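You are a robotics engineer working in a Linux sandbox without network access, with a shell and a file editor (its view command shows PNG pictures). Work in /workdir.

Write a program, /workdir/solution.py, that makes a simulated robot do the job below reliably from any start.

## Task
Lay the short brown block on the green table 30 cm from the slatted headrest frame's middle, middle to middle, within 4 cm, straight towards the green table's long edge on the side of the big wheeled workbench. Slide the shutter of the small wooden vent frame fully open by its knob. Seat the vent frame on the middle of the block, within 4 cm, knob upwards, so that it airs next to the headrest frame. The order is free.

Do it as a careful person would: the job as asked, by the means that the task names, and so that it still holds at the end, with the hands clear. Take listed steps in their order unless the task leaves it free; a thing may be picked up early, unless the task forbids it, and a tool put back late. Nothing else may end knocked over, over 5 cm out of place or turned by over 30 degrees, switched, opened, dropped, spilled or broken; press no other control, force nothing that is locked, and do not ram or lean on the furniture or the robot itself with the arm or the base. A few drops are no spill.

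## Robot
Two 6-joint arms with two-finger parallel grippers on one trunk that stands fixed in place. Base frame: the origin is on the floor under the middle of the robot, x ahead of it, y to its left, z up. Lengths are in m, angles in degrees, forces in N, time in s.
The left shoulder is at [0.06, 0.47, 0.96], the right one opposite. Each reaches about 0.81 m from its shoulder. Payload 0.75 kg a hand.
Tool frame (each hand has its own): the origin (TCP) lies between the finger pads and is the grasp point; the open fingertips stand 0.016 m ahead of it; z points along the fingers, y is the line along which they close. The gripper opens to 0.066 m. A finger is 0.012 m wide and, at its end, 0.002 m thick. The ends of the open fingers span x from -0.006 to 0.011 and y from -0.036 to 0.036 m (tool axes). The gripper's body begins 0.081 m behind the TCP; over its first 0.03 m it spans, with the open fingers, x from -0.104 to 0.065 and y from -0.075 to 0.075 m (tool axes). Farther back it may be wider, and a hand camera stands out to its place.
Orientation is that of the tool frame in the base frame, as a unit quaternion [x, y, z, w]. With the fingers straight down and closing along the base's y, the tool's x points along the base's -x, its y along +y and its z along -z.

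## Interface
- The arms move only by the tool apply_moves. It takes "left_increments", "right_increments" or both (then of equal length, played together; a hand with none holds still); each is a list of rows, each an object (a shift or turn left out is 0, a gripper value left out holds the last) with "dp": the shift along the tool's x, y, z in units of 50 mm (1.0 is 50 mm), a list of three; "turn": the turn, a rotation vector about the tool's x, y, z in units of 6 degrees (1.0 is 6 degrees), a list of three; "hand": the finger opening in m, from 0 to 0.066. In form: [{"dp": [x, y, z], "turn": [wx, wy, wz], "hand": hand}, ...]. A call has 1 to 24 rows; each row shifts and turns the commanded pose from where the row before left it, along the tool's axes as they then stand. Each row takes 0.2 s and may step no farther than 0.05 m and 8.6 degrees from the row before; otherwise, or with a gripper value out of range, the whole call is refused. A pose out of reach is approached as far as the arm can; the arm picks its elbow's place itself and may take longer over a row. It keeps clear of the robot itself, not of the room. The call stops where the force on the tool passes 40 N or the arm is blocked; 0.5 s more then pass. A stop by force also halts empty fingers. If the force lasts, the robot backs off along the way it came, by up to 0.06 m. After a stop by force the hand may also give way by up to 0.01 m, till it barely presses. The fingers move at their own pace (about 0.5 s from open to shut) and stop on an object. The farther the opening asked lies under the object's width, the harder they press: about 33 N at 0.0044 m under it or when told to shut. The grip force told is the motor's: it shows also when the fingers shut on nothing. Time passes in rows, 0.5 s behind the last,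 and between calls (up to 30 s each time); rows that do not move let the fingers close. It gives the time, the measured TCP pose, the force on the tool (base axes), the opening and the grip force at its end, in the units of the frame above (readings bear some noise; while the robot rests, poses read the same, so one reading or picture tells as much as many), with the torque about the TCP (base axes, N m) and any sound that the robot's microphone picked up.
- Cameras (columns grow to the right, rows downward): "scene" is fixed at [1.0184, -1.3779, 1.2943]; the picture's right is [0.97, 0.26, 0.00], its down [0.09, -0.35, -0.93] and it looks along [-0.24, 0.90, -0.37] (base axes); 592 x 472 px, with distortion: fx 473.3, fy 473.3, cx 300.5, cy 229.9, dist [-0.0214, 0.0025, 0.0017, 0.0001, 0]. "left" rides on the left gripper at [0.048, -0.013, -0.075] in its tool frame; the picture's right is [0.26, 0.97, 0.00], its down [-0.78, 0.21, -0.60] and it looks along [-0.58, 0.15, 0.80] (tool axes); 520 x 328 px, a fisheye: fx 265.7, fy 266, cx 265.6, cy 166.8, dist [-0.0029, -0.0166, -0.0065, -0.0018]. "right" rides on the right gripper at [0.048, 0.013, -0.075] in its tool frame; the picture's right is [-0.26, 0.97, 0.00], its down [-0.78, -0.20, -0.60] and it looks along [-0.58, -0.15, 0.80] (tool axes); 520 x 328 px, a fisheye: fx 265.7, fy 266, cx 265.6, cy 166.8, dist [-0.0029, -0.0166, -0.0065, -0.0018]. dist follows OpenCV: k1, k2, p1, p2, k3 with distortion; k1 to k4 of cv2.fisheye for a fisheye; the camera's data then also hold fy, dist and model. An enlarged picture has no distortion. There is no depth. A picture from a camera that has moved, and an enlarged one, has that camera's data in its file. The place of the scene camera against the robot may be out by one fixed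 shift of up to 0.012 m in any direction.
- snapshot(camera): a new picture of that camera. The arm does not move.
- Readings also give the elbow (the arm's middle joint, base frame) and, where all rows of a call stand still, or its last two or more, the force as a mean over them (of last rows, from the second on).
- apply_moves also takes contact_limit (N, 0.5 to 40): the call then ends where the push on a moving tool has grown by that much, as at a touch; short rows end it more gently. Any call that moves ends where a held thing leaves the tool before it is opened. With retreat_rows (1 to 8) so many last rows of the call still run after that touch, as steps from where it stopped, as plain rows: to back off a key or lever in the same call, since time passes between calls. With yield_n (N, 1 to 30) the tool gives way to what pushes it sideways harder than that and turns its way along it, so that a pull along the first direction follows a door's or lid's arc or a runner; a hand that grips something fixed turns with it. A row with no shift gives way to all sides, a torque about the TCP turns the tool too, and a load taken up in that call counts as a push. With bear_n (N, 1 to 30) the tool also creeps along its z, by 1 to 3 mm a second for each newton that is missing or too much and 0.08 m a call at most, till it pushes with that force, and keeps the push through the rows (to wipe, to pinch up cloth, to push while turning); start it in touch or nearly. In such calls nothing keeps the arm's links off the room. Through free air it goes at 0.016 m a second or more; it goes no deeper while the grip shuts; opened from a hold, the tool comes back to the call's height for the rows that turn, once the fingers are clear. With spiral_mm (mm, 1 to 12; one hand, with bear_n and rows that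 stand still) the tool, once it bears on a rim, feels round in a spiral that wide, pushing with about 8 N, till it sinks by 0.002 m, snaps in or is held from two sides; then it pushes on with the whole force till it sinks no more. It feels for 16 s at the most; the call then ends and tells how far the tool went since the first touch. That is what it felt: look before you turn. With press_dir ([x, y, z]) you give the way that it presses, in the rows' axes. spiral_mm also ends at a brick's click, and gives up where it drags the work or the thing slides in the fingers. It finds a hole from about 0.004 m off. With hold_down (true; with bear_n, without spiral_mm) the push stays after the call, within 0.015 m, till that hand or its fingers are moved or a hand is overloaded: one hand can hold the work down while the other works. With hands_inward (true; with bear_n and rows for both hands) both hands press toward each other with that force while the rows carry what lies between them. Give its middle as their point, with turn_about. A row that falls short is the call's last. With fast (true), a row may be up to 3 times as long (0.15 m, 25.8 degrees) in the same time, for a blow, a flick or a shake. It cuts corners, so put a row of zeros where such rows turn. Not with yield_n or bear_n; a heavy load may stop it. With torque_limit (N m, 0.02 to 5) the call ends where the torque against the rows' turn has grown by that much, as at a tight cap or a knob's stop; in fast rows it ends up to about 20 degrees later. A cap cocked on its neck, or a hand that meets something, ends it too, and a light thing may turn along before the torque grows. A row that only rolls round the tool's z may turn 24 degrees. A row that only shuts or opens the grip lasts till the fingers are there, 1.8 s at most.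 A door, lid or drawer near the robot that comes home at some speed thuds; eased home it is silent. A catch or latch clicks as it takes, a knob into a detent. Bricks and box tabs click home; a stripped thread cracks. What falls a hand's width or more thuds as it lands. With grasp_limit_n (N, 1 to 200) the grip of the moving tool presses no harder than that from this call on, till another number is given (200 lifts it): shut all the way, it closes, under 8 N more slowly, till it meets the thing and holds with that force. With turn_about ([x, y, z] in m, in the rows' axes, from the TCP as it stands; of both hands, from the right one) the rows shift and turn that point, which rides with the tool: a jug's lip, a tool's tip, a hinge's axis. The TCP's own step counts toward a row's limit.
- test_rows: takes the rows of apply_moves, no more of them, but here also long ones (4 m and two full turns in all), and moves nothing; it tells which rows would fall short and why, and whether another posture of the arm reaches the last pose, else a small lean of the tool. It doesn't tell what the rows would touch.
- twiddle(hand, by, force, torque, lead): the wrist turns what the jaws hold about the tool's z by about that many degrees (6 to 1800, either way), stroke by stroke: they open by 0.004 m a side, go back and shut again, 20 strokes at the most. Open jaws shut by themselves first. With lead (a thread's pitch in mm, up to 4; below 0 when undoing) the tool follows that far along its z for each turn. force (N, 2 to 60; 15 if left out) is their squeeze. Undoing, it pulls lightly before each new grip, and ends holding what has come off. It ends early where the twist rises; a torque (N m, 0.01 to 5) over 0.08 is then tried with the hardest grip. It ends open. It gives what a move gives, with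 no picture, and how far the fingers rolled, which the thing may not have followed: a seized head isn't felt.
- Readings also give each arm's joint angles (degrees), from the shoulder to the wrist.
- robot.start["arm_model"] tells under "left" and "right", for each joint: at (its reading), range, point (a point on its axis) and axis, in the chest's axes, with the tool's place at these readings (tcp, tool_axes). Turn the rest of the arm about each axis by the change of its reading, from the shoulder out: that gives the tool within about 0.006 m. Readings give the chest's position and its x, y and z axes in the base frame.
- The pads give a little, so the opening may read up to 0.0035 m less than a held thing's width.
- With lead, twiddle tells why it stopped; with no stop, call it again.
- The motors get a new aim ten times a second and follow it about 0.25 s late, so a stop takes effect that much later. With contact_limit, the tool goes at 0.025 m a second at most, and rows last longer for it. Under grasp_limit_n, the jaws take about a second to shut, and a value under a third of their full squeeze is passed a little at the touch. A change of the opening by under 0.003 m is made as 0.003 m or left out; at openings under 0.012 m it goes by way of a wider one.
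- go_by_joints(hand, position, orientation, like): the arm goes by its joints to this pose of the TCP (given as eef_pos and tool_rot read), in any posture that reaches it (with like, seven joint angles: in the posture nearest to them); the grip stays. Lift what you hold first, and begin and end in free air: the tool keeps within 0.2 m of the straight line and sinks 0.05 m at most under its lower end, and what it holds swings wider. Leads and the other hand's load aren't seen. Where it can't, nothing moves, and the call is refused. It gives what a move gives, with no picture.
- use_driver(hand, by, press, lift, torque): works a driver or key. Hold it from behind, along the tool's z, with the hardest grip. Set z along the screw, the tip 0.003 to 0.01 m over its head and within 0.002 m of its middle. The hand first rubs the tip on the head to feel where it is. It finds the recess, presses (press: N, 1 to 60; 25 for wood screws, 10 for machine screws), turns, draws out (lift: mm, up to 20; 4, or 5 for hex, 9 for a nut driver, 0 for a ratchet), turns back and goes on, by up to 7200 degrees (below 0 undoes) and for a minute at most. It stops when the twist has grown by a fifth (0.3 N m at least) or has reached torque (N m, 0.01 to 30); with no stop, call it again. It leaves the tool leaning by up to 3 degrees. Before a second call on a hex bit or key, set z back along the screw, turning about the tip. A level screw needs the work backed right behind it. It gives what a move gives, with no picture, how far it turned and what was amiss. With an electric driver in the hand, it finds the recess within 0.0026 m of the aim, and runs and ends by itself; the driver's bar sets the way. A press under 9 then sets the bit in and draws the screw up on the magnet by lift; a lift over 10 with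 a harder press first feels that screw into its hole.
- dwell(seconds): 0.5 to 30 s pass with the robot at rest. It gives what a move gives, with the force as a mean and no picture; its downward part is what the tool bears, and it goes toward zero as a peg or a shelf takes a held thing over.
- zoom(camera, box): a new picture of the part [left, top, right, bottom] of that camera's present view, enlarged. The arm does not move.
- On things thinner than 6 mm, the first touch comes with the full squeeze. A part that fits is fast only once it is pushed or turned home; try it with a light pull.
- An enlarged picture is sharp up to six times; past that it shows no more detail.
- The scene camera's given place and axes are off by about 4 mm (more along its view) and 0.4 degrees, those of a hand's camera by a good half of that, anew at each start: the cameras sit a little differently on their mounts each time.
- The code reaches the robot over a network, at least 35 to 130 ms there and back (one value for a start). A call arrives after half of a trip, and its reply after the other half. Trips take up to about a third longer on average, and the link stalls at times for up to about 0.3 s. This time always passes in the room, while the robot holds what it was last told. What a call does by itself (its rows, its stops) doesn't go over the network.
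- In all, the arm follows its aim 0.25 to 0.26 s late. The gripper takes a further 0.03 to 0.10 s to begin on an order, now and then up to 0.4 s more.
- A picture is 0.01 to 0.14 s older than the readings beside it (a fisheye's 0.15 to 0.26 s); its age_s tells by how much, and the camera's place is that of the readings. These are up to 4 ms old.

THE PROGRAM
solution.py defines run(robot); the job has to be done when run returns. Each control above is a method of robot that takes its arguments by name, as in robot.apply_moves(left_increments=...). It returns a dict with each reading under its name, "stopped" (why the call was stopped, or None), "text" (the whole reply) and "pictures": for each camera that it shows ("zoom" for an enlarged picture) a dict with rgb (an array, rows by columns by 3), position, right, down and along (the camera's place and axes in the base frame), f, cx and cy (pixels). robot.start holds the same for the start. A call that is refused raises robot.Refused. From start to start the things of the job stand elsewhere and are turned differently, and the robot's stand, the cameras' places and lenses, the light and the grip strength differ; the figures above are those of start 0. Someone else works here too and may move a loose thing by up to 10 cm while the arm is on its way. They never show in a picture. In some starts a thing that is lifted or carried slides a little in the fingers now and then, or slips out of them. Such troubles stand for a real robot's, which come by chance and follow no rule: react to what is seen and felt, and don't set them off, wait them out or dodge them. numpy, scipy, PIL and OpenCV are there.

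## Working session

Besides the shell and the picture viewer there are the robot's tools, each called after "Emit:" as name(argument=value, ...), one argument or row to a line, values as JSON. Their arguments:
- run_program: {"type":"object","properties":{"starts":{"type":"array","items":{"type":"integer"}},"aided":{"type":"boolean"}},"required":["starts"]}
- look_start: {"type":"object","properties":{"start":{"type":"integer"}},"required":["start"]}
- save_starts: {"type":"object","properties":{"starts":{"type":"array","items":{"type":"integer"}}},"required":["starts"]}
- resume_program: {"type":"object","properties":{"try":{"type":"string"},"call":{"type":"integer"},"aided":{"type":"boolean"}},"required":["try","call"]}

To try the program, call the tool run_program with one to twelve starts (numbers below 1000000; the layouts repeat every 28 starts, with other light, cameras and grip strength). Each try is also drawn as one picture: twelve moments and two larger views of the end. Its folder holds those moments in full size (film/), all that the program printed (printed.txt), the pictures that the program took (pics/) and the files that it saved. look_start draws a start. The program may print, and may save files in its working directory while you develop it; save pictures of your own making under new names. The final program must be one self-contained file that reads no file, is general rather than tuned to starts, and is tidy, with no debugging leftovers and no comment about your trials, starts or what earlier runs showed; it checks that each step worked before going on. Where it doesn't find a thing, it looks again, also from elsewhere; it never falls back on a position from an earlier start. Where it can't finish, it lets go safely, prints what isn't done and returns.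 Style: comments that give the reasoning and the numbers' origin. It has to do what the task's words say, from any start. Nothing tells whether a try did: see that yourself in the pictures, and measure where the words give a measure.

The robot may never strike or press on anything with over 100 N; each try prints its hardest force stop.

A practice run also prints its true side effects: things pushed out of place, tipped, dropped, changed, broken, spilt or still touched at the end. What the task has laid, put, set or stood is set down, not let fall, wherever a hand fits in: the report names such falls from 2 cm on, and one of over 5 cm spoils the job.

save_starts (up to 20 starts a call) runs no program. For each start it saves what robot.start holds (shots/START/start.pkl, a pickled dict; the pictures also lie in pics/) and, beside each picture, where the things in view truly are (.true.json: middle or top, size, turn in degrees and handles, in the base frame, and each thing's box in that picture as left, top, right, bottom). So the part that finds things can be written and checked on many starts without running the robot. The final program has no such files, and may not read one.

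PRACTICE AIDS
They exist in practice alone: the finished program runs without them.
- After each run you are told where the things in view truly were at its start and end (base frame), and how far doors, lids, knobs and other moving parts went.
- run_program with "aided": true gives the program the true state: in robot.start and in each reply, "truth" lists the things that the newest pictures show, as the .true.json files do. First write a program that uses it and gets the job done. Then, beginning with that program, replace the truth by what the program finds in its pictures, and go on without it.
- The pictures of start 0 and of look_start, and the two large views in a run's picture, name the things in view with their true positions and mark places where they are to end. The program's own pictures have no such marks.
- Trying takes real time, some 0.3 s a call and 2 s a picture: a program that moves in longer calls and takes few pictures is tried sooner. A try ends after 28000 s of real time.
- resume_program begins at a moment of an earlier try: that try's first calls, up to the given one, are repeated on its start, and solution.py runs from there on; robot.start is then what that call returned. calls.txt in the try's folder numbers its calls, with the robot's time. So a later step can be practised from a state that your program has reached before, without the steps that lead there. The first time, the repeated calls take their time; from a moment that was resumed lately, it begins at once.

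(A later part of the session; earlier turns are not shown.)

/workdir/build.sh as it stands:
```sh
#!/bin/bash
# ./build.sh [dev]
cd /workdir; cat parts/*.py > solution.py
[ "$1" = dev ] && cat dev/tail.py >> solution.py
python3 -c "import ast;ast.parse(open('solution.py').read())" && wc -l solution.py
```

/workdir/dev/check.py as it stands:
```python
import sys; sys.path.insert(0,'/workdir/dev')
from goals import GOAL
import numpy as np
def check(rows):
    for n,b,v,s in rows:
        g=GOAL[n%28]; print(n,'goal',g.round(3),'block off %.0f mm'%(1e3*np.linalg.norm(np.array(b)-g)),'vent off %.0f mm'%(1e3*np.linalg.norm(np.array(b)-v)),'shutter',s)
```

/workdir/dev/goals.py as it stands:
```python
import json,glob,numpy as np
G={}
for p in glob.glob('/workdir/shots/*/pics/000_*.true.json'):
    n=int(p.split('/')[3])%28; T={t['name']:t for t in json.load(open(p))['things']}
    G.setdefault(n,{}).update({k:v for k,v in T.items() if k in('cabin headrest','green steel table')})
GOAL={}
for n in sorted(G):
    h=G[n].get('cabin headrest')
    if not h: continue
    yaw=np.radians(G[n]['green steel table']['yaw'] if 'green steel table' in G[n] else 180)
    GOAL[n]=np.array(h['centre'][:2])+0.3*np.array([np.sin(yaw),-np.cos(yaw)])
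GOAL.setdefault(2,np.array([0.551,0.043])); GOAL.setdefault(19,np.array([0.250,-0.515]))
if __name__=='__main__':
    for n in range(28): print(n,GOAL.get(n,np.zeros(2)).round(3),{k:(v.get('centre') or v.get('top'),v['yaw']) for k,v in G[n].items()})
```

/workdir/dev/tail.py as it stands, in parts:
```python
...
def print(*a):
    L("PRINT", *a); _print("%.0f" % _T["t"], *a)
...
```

Emit:
run_program(
  starts=[415,416,417,418,419,420,421,422,423],
)

```text
start 415: the program ran to its end; ended at 255 s after 214 calls; force stops 0; side effects: none; picture: runs/060_start415/film.png
truly, at the start (base frame, m): seasoned sample middle [0.528, -0.039, 0.712], turned 52.0 degrees; green steel table top [0.924, -0.225, 0.7], turned -180.0 degrees; second vent shutter middle [0.567, 0.177, 0.719], slid to 0.0 (shut 0.0, open 0.115); sliding vent middle [0.509, 0.179, 0.714], turned 178.0 degrees; cabin headrest middle [0.552, -0.426, 0.722], turned -180.0 degrees
truly, at the end (base frame, m): seasoned sample middle [0.549, -0.129, 0.712], turned 8.0 degrees; green steel table top [0.924, -0.225, 0.7], turned -180.0 degrees; second vent shutter middle [0.497, -0.137, 0.744], slid to 0.115 (shut 0.0, open 0.115); sliding vent middle [0.554, -0.13, 0.739], turned -173.0 degrees
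truly, parts that move: second vent shutter slides from 0 (shut) to 115 (open) mm: 0 at the start, 0 to 115 on the way, 115 at the end
Carrying the block with the right hand.
Opening the shutter with the left hand.
Carrying the vent with the left hand.
Carrying the vent with the right hand.
Trouble: the vent slipped out of the fingers.
Opening the shutter with the left hand.
Trouble: the vent is not where it was seen.
Opening the shutter with the left hand.
Carrying the vent with the right hand.
The job is done.

start 416: the program ran to its end; ended at 155 s after 133 calls; force stops 0; side effects: none; picture: runs/060_start416/film.png
truly, at the start (base frame, m): seasoned sample middle [0.516, -0.067, 0.712], turned 169.0 degrees; green steel table top [0.874, -0.225, 0.7], turned 180.0 degrees; second vent shutter middle [0.436, 0.144, 0.719], slid to 0.0 (shut 0.0, open 0.115); sliding vent middle [0.386, 0.115, 0.714], turned -150.0 degrees; cabin headrest middle [0.512, -0.448, 0.722], turned 180.0 degrees
truly, at the end (base frame, m): seasoned sample middle [0.516, -0.147, 0.712], turned -176.0 degrees; green steel table top [0.874, -0.225, 0.7], turned 180.0 degrees; second vent shutter middle [0.463, -0.157, 0.744], slid to 0.115 (shut 0.0, open 0.115); sliding vent middle [0.52, -0.153, 0.739], turned -177.0 degrees
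truly, parts that move: second vent shutter slides from 0 (shut) to 115 (open) mm: 0 at the start, 0 to 115 on the way, 115 at the end
Carrying the block with the right hand.
Opening the shutter with the left hand.
Trouble: the vent is not where it was seen.
Opening the shutter with the left hand.
Carrying the vent with the right hand.
The job is done.

start 417: the program ran to its end; ended at 163 s after 133 calls; force stops 0; side effects: none; picture: runs/060_start417/film.png
truly, at the start (base frame, m): seasoned sample middle [0.549, -0.266, 0.712], turned -24.0 degrees; green steel table top [0.874, -0.225, 0.7], turned 180.0 degrees; second vent shutter middle [0.477, 0.017, 0.719], slid to 0.0 (shut 0.0, open 0.115); sliding vent middle [0.43, -0.016, 0.714], turned -145.0 degrees; cabin headrest middle [0.443, -0.555, 0.722], turned 180.0 degrees
truly, at the end (base frame, m): seasoned sample middle [0.446, -0.258, 0.712], turned -9.0 degrees; green steel table top [0.874, -0.225, 0.7], turned 180.0 degrees; second vent shutter middle [0.392, -0.265, 0.744], slid to 0.115 (shut 0.0, open 0.115); sliding vent middle [0.448, -0.259, 0.739], turned -173.0 degrees
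truly, parts that move: second vent shutter slides from 0 (shut) to 115 (open) mm: 0 at the start, 0 to 115 on the way, 115 at the end
Carrying the block with the right hand.
Opening the shutter with the left hand.
Trouble: the vent is not where it was seen.
Opening the shutter with the left hand.
Carrying the vent with the right hand.
The job is done.

start 418: the program ran to its end; ended at 149 s after 122 calls; force stops 0; side effects: none; picture: runs/060_start418/film.png
truly, at the start (base frame, m): seasoned sample middle [0.572, -0.288, 0.712], turned 4.0 degrees; green steel table top [0.874, -0.225, 0.7], turned -180.0 degrees; second vent shutter middle [0.421, 0.017, 0.719], slid to 0.0 (shut 0.0, open 0.115); sliding vent middle [0.397, 0.07, 0.714], turned 115.0 degrees; cabin headrest middle [0.463, -0.517, 0.722], turned -180.0 degrees
truly, at the end (base frame, m): seasoned sample middle [0.467, -0.208, 0.712], turned -26.0 degrees; green steel table top [0.874, -0.225, 0.7], turned -180.0 degrees; second vent shutter middle [0.424, -0.18, 0.744], slid to 0.115 (shut 0.0, open 0.115); sliding vent middle [0.475, -0.206, 0.739], turned 152.0 degrees
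truly, parts that move: second vent shutter slides from 0 (shut) to 115 (open) mm: 0 at the start, 0 to 115 on the way, 115 at the end
Carrying the block with the right hand.
Opening the shutter with the left hand.
Carrying the vent with the right hand.
The job is done.

start 419: the program ran to its end; ended at 156 s after 131 calls; force stops 0; side effects: none; picture: runs/060_start419/film.png
truly, at the start (base frame, m): seasoned sample middle [0.614, -0.253, 0.712], turned 86.0 degrees; green steel table top [0.874, -0.225, 0.7], turned -180.0 degrees; second vent shutter middle [0.42, -0.087, 0.719], slid to 0.0 (shut 0.0, open 0.115); sliding vent middle [0.379, -0.046, 0.714], turned 135.0 degrees; cabin headrest middle [0.492, -0.593, 0.722], turned -180.0 degrees
truly, at the end (base frame, m): seasoned sample middle [0.493, -0.292, 0.712], turned 85.0 degrees; green steel table top [0.874, -0.225, 0.7], turned -180.0 degrees; second vent shutter middle [0.5, -0.229, 0.744], slid to 0.115 (shut 0.0, open 0.115); sliding vent middle [0.495, -0.286, 0.739], turned 86.0 degrees
truly, parts that move: second vent shutter slides from 0 (shut) to 115 (open) mm: 0 at the start, 0 to 115 on the way, 115 at the end
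Carrying the block with the right hand.
Opening the shutter with the right hand.
Trouble: the vent is not where it was seen.
Opening the shutter with the right hand.
Carrying the vent with the right hand.
The job is done.

start 420: the program ran to its end; ended at 152 s after 127 calls; force stops 0; side effects: none; picture: runs/060_start420/film.png
truly, at the start (base frame, m): seasoned sample middle [0.603, -0.086, 0.712], turned -101.0 degrees; green steel table top [0.874, -0.225, 0.7], turned -180.0 degrees; second vent shutter middle [0.443, 0.121, 0.719], slid to 0.0 (shut 0.0, open 0.115); sliding vent middle [0.387, 0.137, 0.714], turned 164.0 degrees; cabin headrest middle [0.393, -0.456, 0.722], turned -180.0 degrees
truly, at the end (base frame, m): seasoned sample middle [0.387, -0.151, 0.712], turned -55.0 degrees; green steel table top [0.874, -0.225, 0.7], turned -180.0 degrees; second vent shutter middle [0.373, -0.101, 0.744], slid to 0.115 (shut 0.0, open 0.115); sliding vent middle [0.393, -0.155, 0.739], turned 110.0 degrees
truly, parts that move: second vent shutter slides from 0 (shut) to 115 (open) mm: 0 at the start, 0 to 115 on the way, 115 at the end
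Carrying the block with the right hand.
Opening the shutter with the left hand.
Carrying the vent with the right hand.
The job is done.

start 421: the program ran to its end; ended at 368 s after 275 calls; force stops 0; side effects: none; picture: runs/060_start421/film.png
truly, at the start (base frame, m): seasoned sample middle [0.593, -0.101, 0.712], turned 117.0 degrees; green steel table top [0.874, -0.225, 0.7], turned 180.0 degrees; second vent shutter middle [0.467, 0.104, 0.719], slid to 0.0 (shut 0.0, open 0.115); sliding vent middle [0.41, 0.114, 0.714], turned 170.0 degrees; cabin headrest middle [0.487, -0.427, 0.722], turned 180.0 degrees
truly, at the end (base frame, m): seasoned sample middle [0.496, -0.127, 0.712], turned 134.0 degrees; green steel table top [0.874, -0.225, 0.7], turned 180.0 degrees; second vent shutter middle [0.45, -0.1, 0.744], slid to 0.115 (shut 0.0, open 0.115); sliding vent middle [0.499, -0.13, 0.739], turned 149.0 degrees
truly, parts that move: second vent shutter slides from 0 (shut) to 115 (open) mm: 0 at the start, 0 to 115 on the way, 115 at the end
Dragging the block with the right hand.
Carrying the block with the right hand.
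Opening the shutter with the left hand.
Carrying the vent with the right hand.
Trouble: the vent slipped out of the fingers.
Opening the shutter with the left hand.
Carrying the vent with the right hand.
Trouble: the vent is not where it was seen.
Carrying the vent with the left hand.
Carrying the vent with the right hand.
Trouble: the vent slipped out of the fingers.
Opening the shutter with the left hand.
Carrying the vent with the right hand.
The job is done.

start 422: the program ran to its end; ended at 201 s after 151 calls; force stops 0; side effects: none; picture: runs/060_start422/film.png
truly, at the start (base frame, m): seasoned sample middle [0.622, 0.141, 0.712], turned -104.0 degrees; green steel table top [0.775, 0.424, 0.7], turned -90.0 degrees; second vent shutter middle [0.316, 0.008, 0.719], slid to 0.0 (shut 0.0, open 0.115); sliding vent middle [0.316, -0.05, 0.714], turned -90.0 degrees
truly, at the end (base frame, m): seasoned sample middle [0.554, 0.047, 0.712], turned -66.0 degrees; green steel table top [0.775, 0.424, 0.7], turned -90.0 degrees; second vent shutter middle [0.583, -0.001, 0.744], slid to 0.115 (shut 0.0, open 0.115); sliding vent middle [0.558, 0.051, 0.739], turned -65.0 degrees
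truly, parts that move: second vent shutter slides from 0 (shut) to 115 (open) mm: 0 at the start, 0 to 115 on the way, 115 at the end
Dragging the block with the left hand.
Carrying the block with the left hand.
Trouble: the block slipped out of the fingers.
Opening the shutter with the right hand.
Trouble: the vent is not where it was seen.
Opening the shutter with the right hand.
Carrying the vent with the right hand.
The job is done.

start 423: the program ran to its end; ended at 170 s after 136 calls; force stops 0; side effects: none; picture: runs/060_start423/film.png
truly, at the start (base frame, m): seasoned sample middle [0.627, -0.177, 0.712], turned -45.0 degrees; green steel table top [0.874, -0.225, 0.7], turned 180.0 degrees; second vent shutter middle [0.407, 0.102, 0.719], slid to 0.0 (shut 0.0, open 0.115); sliding vent middle [0.385, 0.048, 0.714], turned -112.0 degrees; cabin headrest middle [0.488, -0.516, 0.722], turned 180.0 degrees
truly, at the end (base frame, m): seasoned sample middle [0.493, -0.215, 0.712], turned -76.0 degrees; green steel table top [0.874, -0.225, 0.7], turned 180.0 degrees; second vent shutter middle [0.509, -0.272, 0.744], slid to 0.115 (shut 0.0, open 0.115); sliding vent middle [0.494, -0.217, 0.739], turned -75.0 degrees
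truly, parts that move: second vent shutter slides from 0 (shut) to 115 (open) mm: 0 at the start, 0 to 115 on the way, 115 at the end
Dragging the block with the right hand.
Carrying the block with the right hand.
Opening the shutter with the left hand.
Carrying the vent with the right hand.
The job is done.
```

```bash
cd /workdir/dev; python3 -B -c "
from check import check,GOAL,np
GOAL[15]=np.array([0.581,-0.077])
check([(396,(0.457,-0.039),(0.464,-0.038),113.5),(397,(0.459,-0.127),(0.465,-0.123),115),(398,(0.428,-0.296),(0.434,-0.295),114.9),(399,(0.542,0.004),(0.543,0.002),115),(400,(0.482,-0.296),(0.489,-0.293),115),(401,(0.504,-0.173),(0.515,-0.176),115),(402,(0.507,-0.095),(0.512,-0.096),115),(403,(0.471,-0.107),(0.476,-0.104),115),(404,(0.531,-0.095),(0.535,-0.095),115),(405,(0.471,-0.191),(0.472,-0.194),113.8),
(406,(0.519,-0.1),(0.533,-0.102),115),(407,(0.578,-0.08),(0.587,-0.079),112.4),(408,(0.532,-0.212),(0.536,-0.215),115),(409,(0.391,-0.06),(0.401,-0.059),115),(410,(0.464,-0.021),(0.476,-0.019),114.8),(411,(0.25,-0.52),(0.257,-0.516),115),(412,(0.562,0.017),(0.568,0.007),115),(413,(0.516,0.013),(0.526,0.016),115),(414,(0.493,-0.3),(0.498,-0.301),115),
(415,(0.549,-0.129),(0.554,-0.13),115),(416,(0.516,-0.147),(0.52,-0.153),115),(417,(0.446,-0.258),(0.448,-0.259),115),(418,(0.467,-0.208),(0.475,-0.206),115),(419,(0.493,-0.292),(0.495,-0.286),115),(420,(0.387,-0.151),(0.393,-0.155),115),(421,(0.496,-0.127),(0.499,-0.13),115),(422,(0.554,0.047),(0.558,0.051),115),(423,(0.493,-0.215),(0.494,-0.217),115)])"; cd ..; md5sum solution.py runs/060_start423/solution.py runs/058_start396/solution.py; awk 'length>120' solution.py; grep -n "open(\|truth\|pickle\|DEV\|import " solution.py; python3 -m pyflakes solution.py 2>&1 | head; cp solution.py dev/solution_060.py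; rm -rf __pycache__; grep -h "Trouble\|Refused" runs/05[89]_start*/printed.txt runs/060_start*/printed.txt | sort | uniq -c; grep -l "not where" runs/05[89]_start*/printed.txt runs/060_start*/printed.txt | wc -l; grep -l slipped runs/05[89]_start*/printed.txt runs/060_start*/printed.txt
```

```text
396 goal [ 0.457 -0.041] block off 2 mm vent off 7 mm shutter 113.5
397 goal [ 0.452 -0.13 ] block off 8 mm vent off 7 mm shutter 115
398 goal [ 0.433 -0.292] block off 6 mm vent off 6 mm shutter 114.9
399 goal [0.538 0.006] block off 4 mm vent off 2 mm shutter 115
400 goal [ 0.465 -0.3  ] block off 17 mm vent off 8 mm shutter 115
401 goal [ 0.492 -0.166] block off 14 mm vent off 11 mm shutter 115
402 goal [ 0.507 -0.094] block off 1 mm vent off 5 mm shutter 115
403 goal [ 0.469 -0.105] block off 3 mm vent off 6 mm shutter 115
404 goal [ 0.526 -0.094] block off 5 mm vent off 4 mm shutter 115
405 goal [ 0.467 -0.189] block off 4 mm vent off 3 mm shutter 113.8
406 goal [ 0.517 -0.1  ] block off 2 mm vent off 14 mm shutter 115
407 goal [ 0.581 -0.077] block off 4 mm vent off 9 mm shutter 112.4
408 goal [ 0.521 -0.21 ] block off 11 mm vent off 5 mm shutter 115
409 goal [ 0.397 -0.049] block off 13 mm vent off 10 mm shutter 115
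410 goal [ 0.465 -0.023] block off 2 mm vent off 12 mm shutter 114.8
411 goal [ 0.25  -0.515] block off 5 mm vent off 8 mm shutter 115
412 goal [0.555 0.023] block off 9 mm vent off 12 mm shutter 115
413 goal [0.514 0.023] block off 10 mm vent off 10 mm shutter 115
414 goal [ 0.488 -0.296] block off 6 mm vent off 5 mm shutter 115
415 goal [ 0.552 -0.126] block off 4 mm vent off 5 mm shutter 115
416 goal [ 0.512 -0.148] block off 4 mm vent off 7 mm shutter 115
417 goal [ 0.443 -0.255] block off 4 mm vent off 2 mm shutter 115
418 goal [ 0.463 -0.217] block off 10 mm vent off 8 mm shutter 115
419 goal [ 0.492 -0.293] block off 1 mm vent off 6 mm shutter 115
420 goal [ 0.393 -0.156] block off 8 mm vent off 7 mm shutter 115
421 goal [ 0.487 -0.127] block off 9 mm vent off 4 mm shutter 115
422 goal [0.551 0.043] block off 5 mm vent off 6 mm shutter 115
423 goal [ 0.488 -0.216] block off 5 mm vent off 2 mm shutter 115
040692c761e0410700672f9eabb1230a  solution.py
040692c761e0410700672f9eabb1230a  runs/060_start423/solution.py
040692c761e0410700672f9eabb1230a  runs/058_start396/solution.py
9:from collections import namedtuple
10:from functools import partial
11:from itertools import islice, product
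13:import cv2
14:import numpy as np
15:from scipy.spatial.transform import Rotation
python3.13: No module named pyflakes
      5 Trouble: the block is not where it was seen.
      3 Trouble: the block slipped out of the fingers.
      7 Trouble: the vent is not where it was seen.
      3 Trouble: the vent slipped out of the fingers.
12
runs/058_start401/printed.txt
runs/058_start405/printed.txt
runs/060_start415/printed.txt
runs/060_start421/printed.txt
runs/060_start422/printed.txt
```

View /workdir/runs/060_start421/film.png

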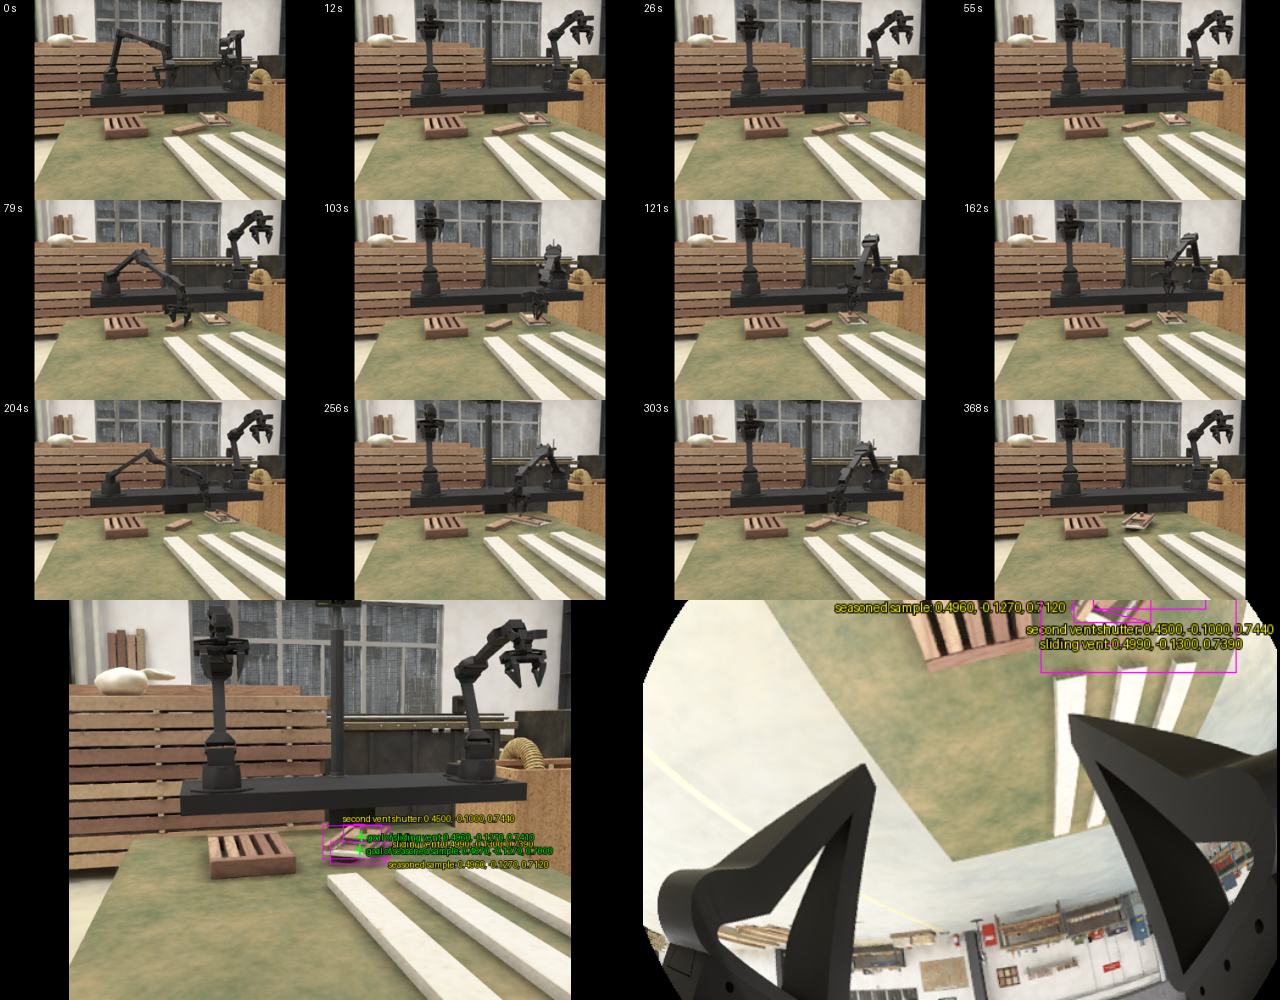

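```bash
cd /workdir; cp dev/solution_043.py solution.py; md5sum solution.py
```

```text
2d107b9b8337d5eb444312ddad0b214f  solution.py
```

Emit:
run_program(
  starts=[401,405,422],
)

```text
start 401: the program ran to its end; ended at 188 s after 152 calls; force stops 0; side effects: none; picture: runs/061_start401/film.png
truly, at the start (base frame, m): seasoned sample middle [0.618, -0.172, 0.712], turned 4.0 degrees; green steel table top [0.874, -0.225, 0.7], turned 180.0 degrees; second vent shutter middle [0.439, 0.056, 0.719], slid to 0.0 (shut 0.0, open 0.115); sliding vent middle [0.382, 0.066, 0.714], turned 170.0 degrees; cabin headrest middle [0.492, -0.466, 0.722], turned 180.0 degrees
truly, at the end (base frame, m): seasoned sample middle [0.503, -0.167, 0.712], turned -4.0 degrees; green steel table top [0.874, -0.225, 0.7], turned 180.0 degrees; second vent shutter middle [0.452, -0.167, 0.744], slid to 0.115 (shut 0.0, open 0.115); sliding vent middle [0.509, -0.171, 0.739], turned 176.0 degrees
truly, parts that move: second vent shutter slides from 0 (shut) to 115 (open) mm: 0 at the start, 0 to 115 on the way, 115 at the end
Carrying the block with the right hand.
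Trouble: the block is not where it was seen.
Carrying the block with the right hand.
Trouble: the block slipped out of the fingers.
Carrying the block with the right hand.
Opening the shutter with the left hand.
Carrying the vent with the right hand.
The job is done.

start 405: the program ran to its end; ended at 218 s after 168 calls; force stops 0; side effects: none; picture: runs/061_start405/film.png
truly, at the start (base frame, m): seasoned sample middle [0.561, -0.148, 0.712], turned 70.0 degrees; green steel table top [0.874, -0.225, 0.7], turned 180.0 degrees; second vent shutter middle [0.432, 0.061, 0.719], slid to 0.0 (shut 0.0, open 0.115); sliding vent middle [0.382, 0.091, 0.714], turned 150.0 degrees; cabin headrest middle [0.467, -0.489, 0.722], turned 180.0 degrees
truly, at the end (base frame, m): seasoned sample middle [0.462, -0.193, 0.712], turned 100.0 degrees; green steel table top [0.874, -0.225, 0.7], turned 180.0 degrees; second vent shutter middle [0.453, -0.132, 0.744], slid to 0.115 (shut 0.0, open 0.115); sliding vent middle [0.464, -0.188, 0.739], turned 101.0 degrees
truly, parts that move: second vent shutter slides from 0 (shut) to 115 (open) mm: 0 at the start, 0 to 115 on the way, 115 at the end
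Carrying the block with the right hand.
Opening the shutter with the left hand.
Carrying the vent with the right hand.
Trouble: the vent slipped out of the fingers.
Carrying the vent with the right hand.
Trouble: the vent slipped out of the fingers.
Carrying the vent with the right hand.
The job is done.

start 422: the program ran to its end; ended at 187 s after 142 calls; force stops 0; side effects: none; picture: runs/061_start422/film.png
truly, at the start (base frame, m): seasoned sample middle [0.622, 0.141, 0.712], turned -104.0 degrees; green steel table top [0.775, 0.424, 0.7], turned -90.0 degrees; second vent shutter middle [0.316, 0.008, 0.719], slid to 0.0 (shut 0.0, open 0.115); sliding vent middle [0.316, -0.05, 0.714], turned -90.0 degrees
truly, at the end (base frame, m): seasoned sample middle [0.556, 0.037, 0.712], turned -62.0 degrees; green steel table top [0.775, 0.424, 0.7], turned -90.0 degrees; second vent shutter middle [0.578, -0.024, 0.744], slid to 0.115 (shut 0.0, open 0.115); sliding vent middle [0.552, 0.026, 0.739], turned -63.0 degrees
truly, parts that move: second vent shutter slides from 0 (shut) to 115 (open) mm: 0 at the start, 0 to 115 on the way, 115 at the end
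Dragging the block with the left hand.
Carrying the block with the left hand.
Opening the shutter with the right hand.
Carrying the vent with the right hand.
The job is done.
```

```bash
cd /workdir; ./build.sh; md5sum solution.py dev/solution_060.py
```

```text
1522 solution.py
040692c761e0410700672f9eabb1230a  solution.py
040692c761e0410700672f9eabb1230a  dev/solution_060.py
```

Emit:
run_program(
  starts=[424,427,430,433,435,439,440,443,448,450],
)

```text
start 424: the program ran to its end; ended at 331 s after 234 calls; force stops 0; side effects: none; picture: runs/062_start424/film.png
truly, at the start (base frame, m): seasoned sample middle [0.618, -0.102, 0.712], turned -163.0 degrees; green steel table top [0.874, -0.225, 0.7], turned 180.0 degrees; second vent shutter middle [0.458, 0.184, 0.719], slid to 0.0 (shut 0.0, open 0.115); sliding vent middle [0.4, 0.184, 0.714], turned 180.0 degrees; cabin headrest middle [0.457, -0.341, 0.722], turned 180.0 degrees
truly, at the end (base frame, m): seasoned sample middle [0.46, -0.049, 0.712], turned -176.0 degrees; green steel table top [0.874, -0.225, 0.7], turned 180.0 degrees; second vent shutter middle [0.41, -0.047, 0.744], slid to 0.1131 (shut 0.0, open 0.115); sliding vent middle [0.465, -0.044, 0.739], turned -178.0 degrees
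truly, parts that move: second vent shutter slides from 0 (shut) to 115 (open) mm: 0 at the start, 0 to 115 on the way, 113.1 at the end
Carrying the block with the right hand.
Trouble: the block is not where it was seen.
Carrying the block with the right hand.
Trouble: the block lies farther off than it seemed.
Carrying the block with the right hand.
Trouble: the block is not where it was seen.
Carrying the block with the right hand.
Trouble: the block is not where it was seen.
Carrying the block with the right hand.
Opening the shutter with the left hand.
Trouble: the vent is not where it was seen.
Opening the shutter with the left hand.
Carrying the vent with the right hand.
Trouble: the vent slipped out of the fingers.
Opening the shutter with the left hand.
Carrying the vent with the right hand.
Trouble: the vent is not where it was seen.
Carrying the vent with the right hand.
Trouble: the vent is not where it was seen.
Carrying the vent with the right hand.
The job is done.

start 427: the program ran to its end; ended at 143 s after 118 calls; force stops 0; side effects: none; picture: runs/062_start427/film.png
truly, at the start (base frame, m): seasoned sample middle [0.495, -0.065, 0.712], turned -176.0 degrees; green steel table top [0.874, -0.225, 0.7], turned 180.0 degrees; second vent shutter middle [0.475, 0.181, 0.719], slid to 0.0 (shut 0.0, open 0.115); sliding vent middle [0.417, 0.181, 0.714], turned -180.0 degrees; cabin headrest middle [0.538, -0.294, 0.722], turned 180.0 degrees
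truly, at the end (base frame, m): seasoned sample middle [0.541, 0.001, 0.712], turned -147.0 degrees; green steel table top [0.874, -0.225, 0.7], turned 180.0 degrees; second vent shutter middle [0.498, -0.035, 0.744], slid to 0.115 (shut 0.0, open 0.115); sliding vent middle [0.546, -0.005, 0.739], turned -148.0 degrees
truly, parts that move: second vent shutter slides from 0 (shut) to 115 (open) mm: 0 at the start, 0 to 115 on the way, 115 at the end
Carrying the block with the right hand.
Opening the shutter with the left hand.
Carrying the vent with the left hand.
The job is done.

start 430: the program ran to its end; ended at 170 s after 137 calls; force stops 0; side effects: none; picture: runs/062_start430/film.png
truly, at the start (base frame, m): seasoned sample middle [0.651, -0.165, 0.712], turned 117.0 degrees; second vent shutter middle [0.508, 0.095, 0.719], slid to 0.0 (shut 0.0, open 0.115); sliding vent middle [0.45, 0.095, 0.714], turned -180.0 degrees
truly, at the end (base frame, m): seasoned sample middle [0.508, -0.096, 0.712], turned 45.0 degrees; green steel table top [0.924, -0.275, 0.7], turned -180.0 degrees; second vent shutter middle [0.464, -0.123, 0.744], slid to 0.115 (shut 0.0, open 0.115); sliding vent middle [0.514, -0.094, 0.739], turned -150.0 degrees
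truly, parts that move: second vent shutter slides from 0 (shut) to 115 (open) mm: 0 at the start, 0 to 115 on the way, 115 at the end
Dragging the block with the right hand.
Carrying the block with the right hand.
Opening the shutter with the left hand.
Carrying the vent with the right hand.
The job is done.

start 433: the program ran to its end; ended at 147 s after 122 calls; force stops 0; side effects: none; picture: runs/062_start433/film.png
truly, at the start (base frame, m): seasoned sample middle [0.561, -0.148, 0.712], turned 70.0 degrees; green steel table top [0.874, -0.225, 0.7], turned 180.0 degrees; second vent shutter middle [0.432, 0.061, 0.719], slid to 0.0 (shut 0.0, open 0.115); sliding vent middle [0.382, 0.091, 0.714], turned 150.0 degrees; cabin headrest middle [0.467, -0.489, 0.722], turned 180.0 degrees
truly, at the end (base frame, m): seasoned sample middle [0.466, -0.192, 0.712], turned 100.0 degrees; green steel table top [0.874, -0.225, 0.7], turned 180.0 degrees; second vent shutter middle [0.458, -0.136, 0.744], slid to 0.115 (shut 0.0, open 0.115); sliding vent middle [0.468, -0.192, 0.739], turned 100.0 degrees
truly, parts that move: second vent shutter slides from 0 (shut) to 115 (open) mm: 0 at the start, 0 to 115 on the way, 115 at the end
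Carrying the block with the right hand.
Opening the shutter with the left hand.
Carrying the vent with the right hand.
The job is done.

start 435: the program ran to its end; ended at 196 s after 157 calls; force stops 0; side effects: none; picture: runs/062_start435/film.png
truly, at the start (base frame, m): seasoned sample middle [0.568, 0.134, 0.712], turned 133.0 degrees; green steel table top [0.625, 0.374, 0.7], turned -90.0 degrees; second vent shutter middle [0.262, -0.062, 0.719], slid to 0.0 (shut 0.0, open 0.115); sliding vent middle [0.308, -0.097, 0.714], turned -37.0 degrees
truly, at the end (base frame, m): seasoned sample middle [0.578, -0.081, 0.712], turned 58.0 degrees; green steel table top [0.625, 0.374, 0.7], turned -90.0 degrees; second vent shutter middle [0.568, -0.132, 0.744], slid to 0.114 (shut 0.0, open 0.115); sliding vent middle [0.584, -0.078, 0.739], turned -106.0 degrees
truly, parts that move: second vent shutter slides from 0 (shut) to 115 (open) mm: 0 at the start, 0 to 115 on the way, 114 at the end
Carrying the block with the left hand.
Carrying the block with the right hand.
Opening the shutter with the right hand.
Carrying the vent with the right hand.
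The job is done.

start 439: the program ran to its end; ended at 165 s after 122 calls; force stops 0; side effects: none; picture: runs/062_start439/film.png
truly, at the start (base frame, m): seasoned sample middle [0.395, -0.491, 0.712], turned 139.0 degrees; second vent shutter middle [0.42, -0.137, 0.719], slid to 0.0 (shut 0.0, open 0.115); sliding vent middle [0.367, -0.162, 0.714], turned -155.0 degrees
truly, at the end (base frame, m): seasoned sample middle [0.247, -0.525, 0.712], turned -146.0 degrees; green steel table top [0.495, -0.742, 0.7], turned 135.0 degrees; second vent shutter middle [0.217, -0.561, 0.744], slid to 0.115 (shut 0.0, open 0.115); sliding vent middle [0.254, -0.518, 0.739], turned -131.0 degrees
truly, parts that move: second vent shutter slides from 0 (shut) to 115 (open) mm: 0 at the start, 0 to 115 on the way, 115 at the end
Carrying the block with the right hand.
Opening the shutter with the right hand.
Carrying the vent with the right hand.
The job is done.

start 440: the program ran to its end; ended at 198 s after 149 calls; force stops 0; side effects: none; picture: runs/062_start440/film.png
truly, at the start (base frame, m): seasoned sample middle [0.587, 0.147, 0.712], turned -93.0 degrees; green steel table top [0.874, -0.225, 0.7], turned 180.0 degrees; second vent shutter middle [0.458, 0.238, 0.719], slid to 0.0 (shut 0.0, open 0.115); sliding vent middle [0.4, 0.238, 0.714], turned 180.0 degrees; cabin headrest middle [0.555, -0.277, 0.722], turned 180.0 degrees
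truly, at the end (base frame, m): seasoned sample middle [0.556, 0.024, 0.712], turned -154.0 degrees; green steel table top [0.874, -0.225, 0.7], turned 180.0 degrees; second vent shutter middle [0.52, -0.004, 0.744], slid to 0.115 (shut 0.0, open 0.115); sliding vent middle [0.572, 0.021, 0.739], turned -154.0 degrees
truly, parts that move: second vent shutter slides from 0 (shut) to 115 (open) mm: 0 at the start, 0 to 115 on the way, 115 at the end
Dragging the block with the left hand.
Carrying the block with the right hand.
Opening the shutter with the left hand.
Carrying the vent with the left hand.
The job is done.

start 443: the program ran to its end; ended at 204 s after 161 calls; force stops 0; side effects: none; picture: runs/062_start443/film.png
truly, at the start (base frame, m): seasoned sample middle [0.528, -0.039, 0.712], turned 52.0 degrees; green steel table top [0.924, -0.225, 0.7], turned 180.0 degrees; second vent shutter middle [0.567, 0.176, 0.719], slid to 0.0 (shut 0.0, open 0.115); sliding vent middle [0.509, 0.179, 0.714], turned 178.0 degrees; cabin headrest middle [0.552, -0.426, 0.722], turned 180.0 degrees
truly, at the end (base frame, m): seasoned sample middle [0.56, -0.124, 0.712], turned 7.0 degrees; green steel table top [0.924, -0.225, 0.7], turned 180.0 degrees; second vent shutter middle [0.508, -0.128, 0.744], slid to 0.115 (shut 0.0, open 0.115); sliding vent middle [0.565, -0.122, 0.739], turned -174.0 degrees
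truly, parts that move: second vent shutter slides from 0 (shut) to 115 (open) mm: 0 at the start, 0 to 115 on the way, 115 at the end
Carrying the block with the right hand.
Opening the shutter with the left hand.
Trouble: the vent is not where it was seen.
Opening the shutter with the left hand.
Carrying the vent with the left hand.
Carrying the vent with the right hand.
The job is done.

start 448: the program ran to its end; ended at 194 s after 154 calls; force stops 0; side effects: none; picture: runs/062_start448/film.png
truly, at the start (base frame, m): seasoned sample middle [0.603, -0.086, 0.712], turned -101.0 degrees; green steel table top [0.874, -0.225, 0.7], turned 180.0 degrees; second vent shutter middle [0.443, 0.12, 0.719], slid to 0.0 (shut 0.0, open 0.115); sliding vent middle [0.387, 0.137, 0.714], turned 164.0 degrees
truly, at the end (base frame, m): seasoned sample middle [0.395, -0.152, 0.712], turned -56.0 degrees; green steel table top [0.874, -0.225, 0.7], turned 180.0 degrees; second vent shutter middle [0.363, -0.102, 0.744], slid to 0.115 (shut 0.0, open 0.115); sliding vent middle [0.395, -0.149, 0.739], turned 124.0 degrees
truly, parts that move: second vent shutter slides from 0 (shut) to 115 (open) mm: 0 at the start, 0 to 115 on the way, 115 at the end
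Carrying the block with the right hand.
Opening the shutter with the left hand.
Carrying the vent with the left hand.
Carrying the vent with the right hand.
The job is done.

start 450: the program ran to its end; ended at 212 s after 168 calls; force stops 0; side effects: none; picture: runs/062_start450/film.png
truly, at the start (base frame, m): seasoned sample middle [0.622, 0.141, 0.712], turned -104.0 degrees; green steel table top [0.775, 0.424, 0.7], turned -90.0 degrees; second vent shutter middle [0.316, 0.008, 0.719], slid to 0.0 (shut 0.0, open 0.115); sliding vent middle [0.316, -0.05, 0.714], turned -90.0 degrees
truly, at the end (base frame, m): seasoned sample middle [0.553, 0.041, 0.712], turned -65.0 degrees; green steel table top [0.775, 0.424, 0.7], turned -90.0 degrees; second vent shutter middle [0.574, -0.009, 0.744], slid to 0.115 (shut 0.0, open 0.115); sliding vent middle [0.551, 0.043, 0.739], turned -66.0 degrees
truly, parts that move: second vent shutter slides from 0 (shut) to 115 (open) mm: 0 at the start, 0 to 115 on the way, 115 at the end
Dragging the block with the left hand.
Carrying the block with the left hand.
Trouble: the block slipped out of the fingers.
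Carrying the block with the left hand.
Opening the shutter with the right hand.
Carrying the vent with the right hand.
The job is done.
```

```bash
cd /workdir/dev; python3 -B -c "
from check import check,GOAL,np
GOAL[15]=np.array([0.581,-0.077])
check([(424,(0.46,-0.049),(0.465,-0.044),113.1),(427,(0.541,0.001),(0.546,-0.005),115),(430,(0.508,-0.096),(0.514,-0.094),115),(433,(0.466,-0.192),(0.468,-0.192),115),(435,(0.578,-0.081),(0.584,-0.078),114),(439,(0.247,-0.525),(0.254,-0.518),115),(440,(0.556,0.024),(0.572,0.021),115),(443,(0.56,-0.124),(0.565,-0.122),115),(448,(0.395,-0.152),(0.395,-0.149),115),(450,(0.553,0.041),(0.551,0.043),115)])"; cd ../runs/062_start424; python3 - <<'E'
import glob,cv2,numpy as np,os
fs=sorted(glob.glob('pics/*_right.png')); print([os.path.basename(f)[:3] for f in fs])
ims=[]
for f in fs[1:13]:
    im=cv2.imread(f); cv2.putText(im,os.path.basename(f),(5,20),0,0.7,(255,0,255),2); ims.append(im)
cv2.imwrite('/workdir/view/s424.png',np.vstack([np.hstack(ims[k:k+3]) for k in range(0,12,3)]))
E
```

```text
424 goal [ 0.457 -0.041] block off 9 mm vent off 7 mm shutter 113.1
427 goal [0.538 0.006] block off 6 mm vent off 8 mm shutter 115
430 goal [ 0.507 -0.094] block off 2 mm vent off 6 mm shutter 115
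433 goal [ 0.467 -0.189] block off 3 mm vent off 2 mm shutter 115
435 goal [ 0.581 -0.077] block off 5 mm vent off 7 mm shutter 114
439 goal [ 0.25  -0.515] block off 11 mm vent off 10 mm shutter 115
440 goal [0.555 0.023] block off 1 mm vent off 16 mm shutter 115
443 goal [ 0.552 -0.126] block off 8 mm vent off 5 mm shutter 115
448 goal [ 0.393 -0.156] block off 4 mm vent off 3 mm shutter 115
450 goal [0.551 0.043] block off 3 mm vent off 3 mm shutter 115
['000', '018', '026', '037', '048', '059', '071', '073', '075', '078', '082', '086', '088', '091', '156', '158', '160', '163', '168', '213', '223', '233', '236', '238', '240', '245', '250', '253']
```

View /workdir/view/s424.png

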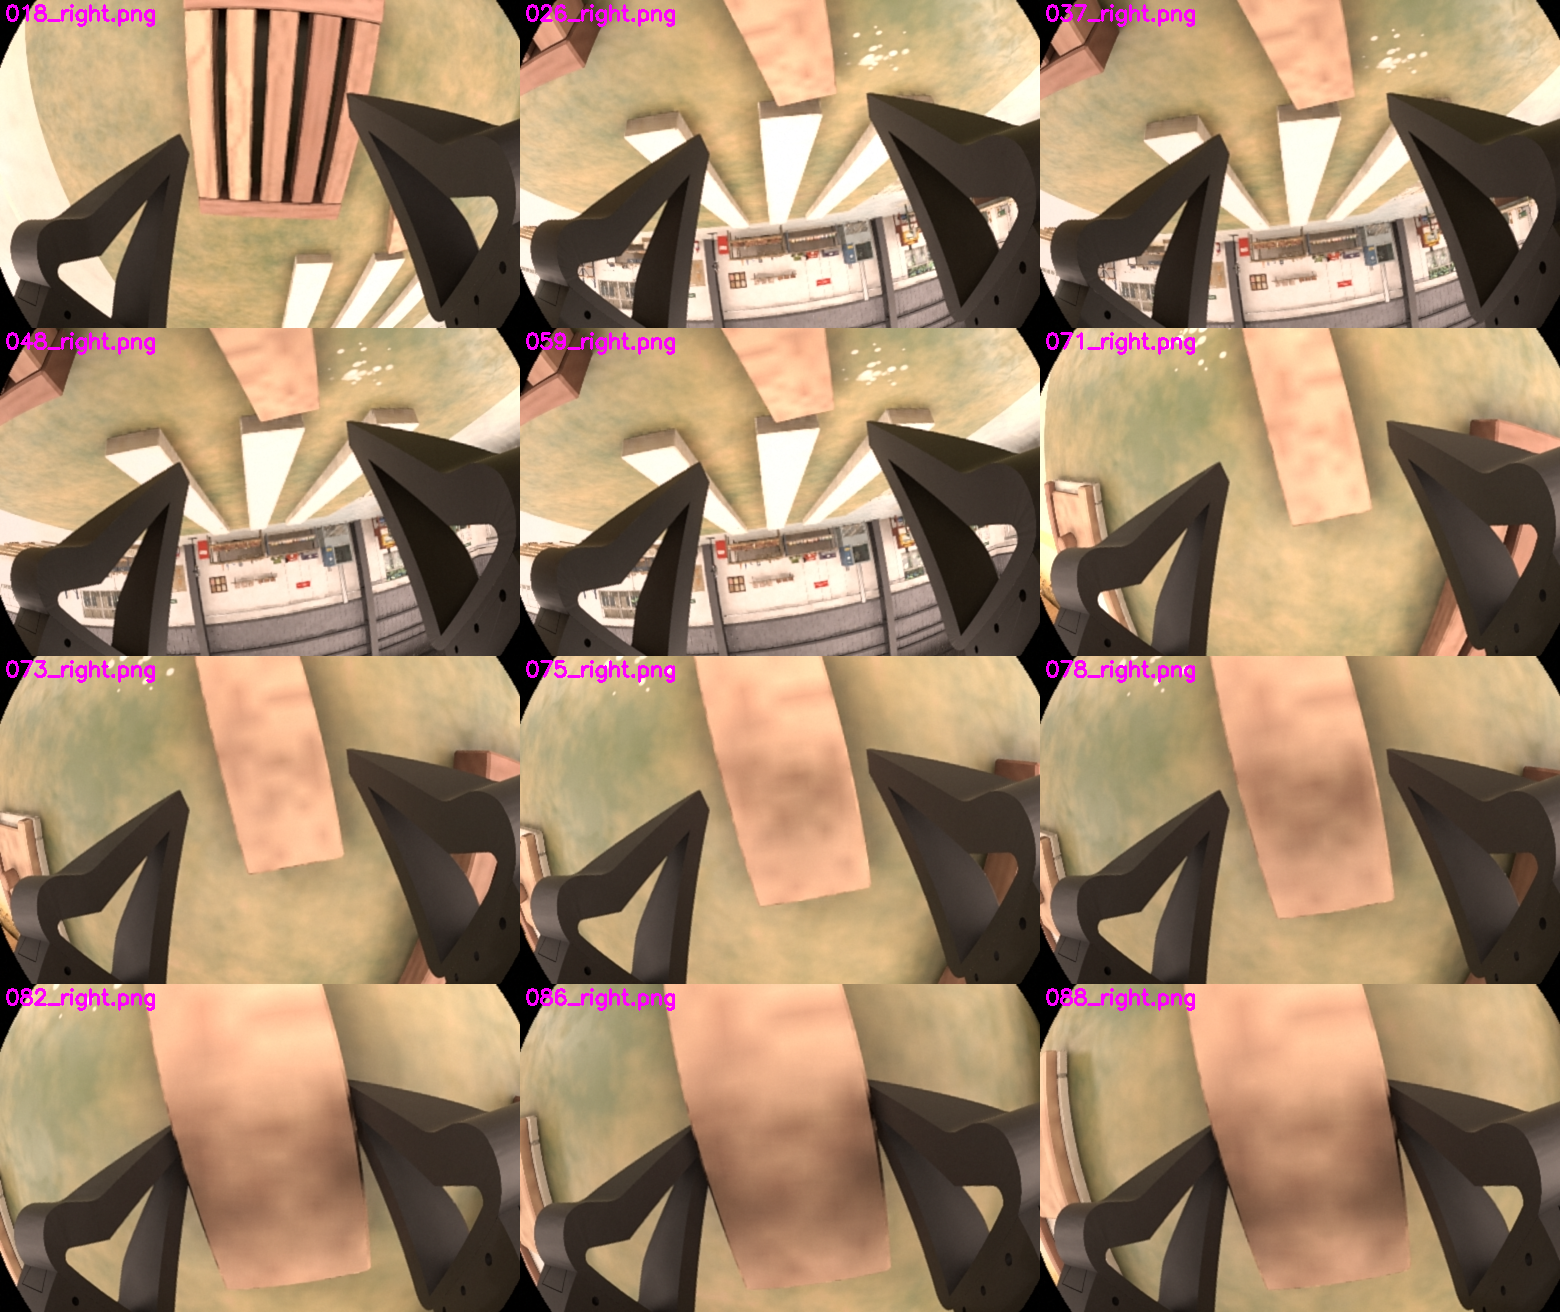

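```bash
cd /workdir; md5sum solution.py runs/062_start450/solution.py; rm -rf __pycache__; R="runs/058_start* runs/059_start* runs/060_start* runs/062_start*"; for d in $R; do cat $d/printed.txt; done | grep -c slipped; for d in $R; do grep -l slipped $d/printed.txt; done | wc -l; for d in $R; do grep -l "not where" $d/printed.txt; done | wc -l; for d in $R; do tail -1 $d/printed.txt; done | sort | uniq -c
```

```text
040692c761e0410700672f9eabb1230a  solution.py
040692c761e0410700672f9eabb1230a  runs/062_start450/solution.py
8
7
14
     38 The job is done.
```

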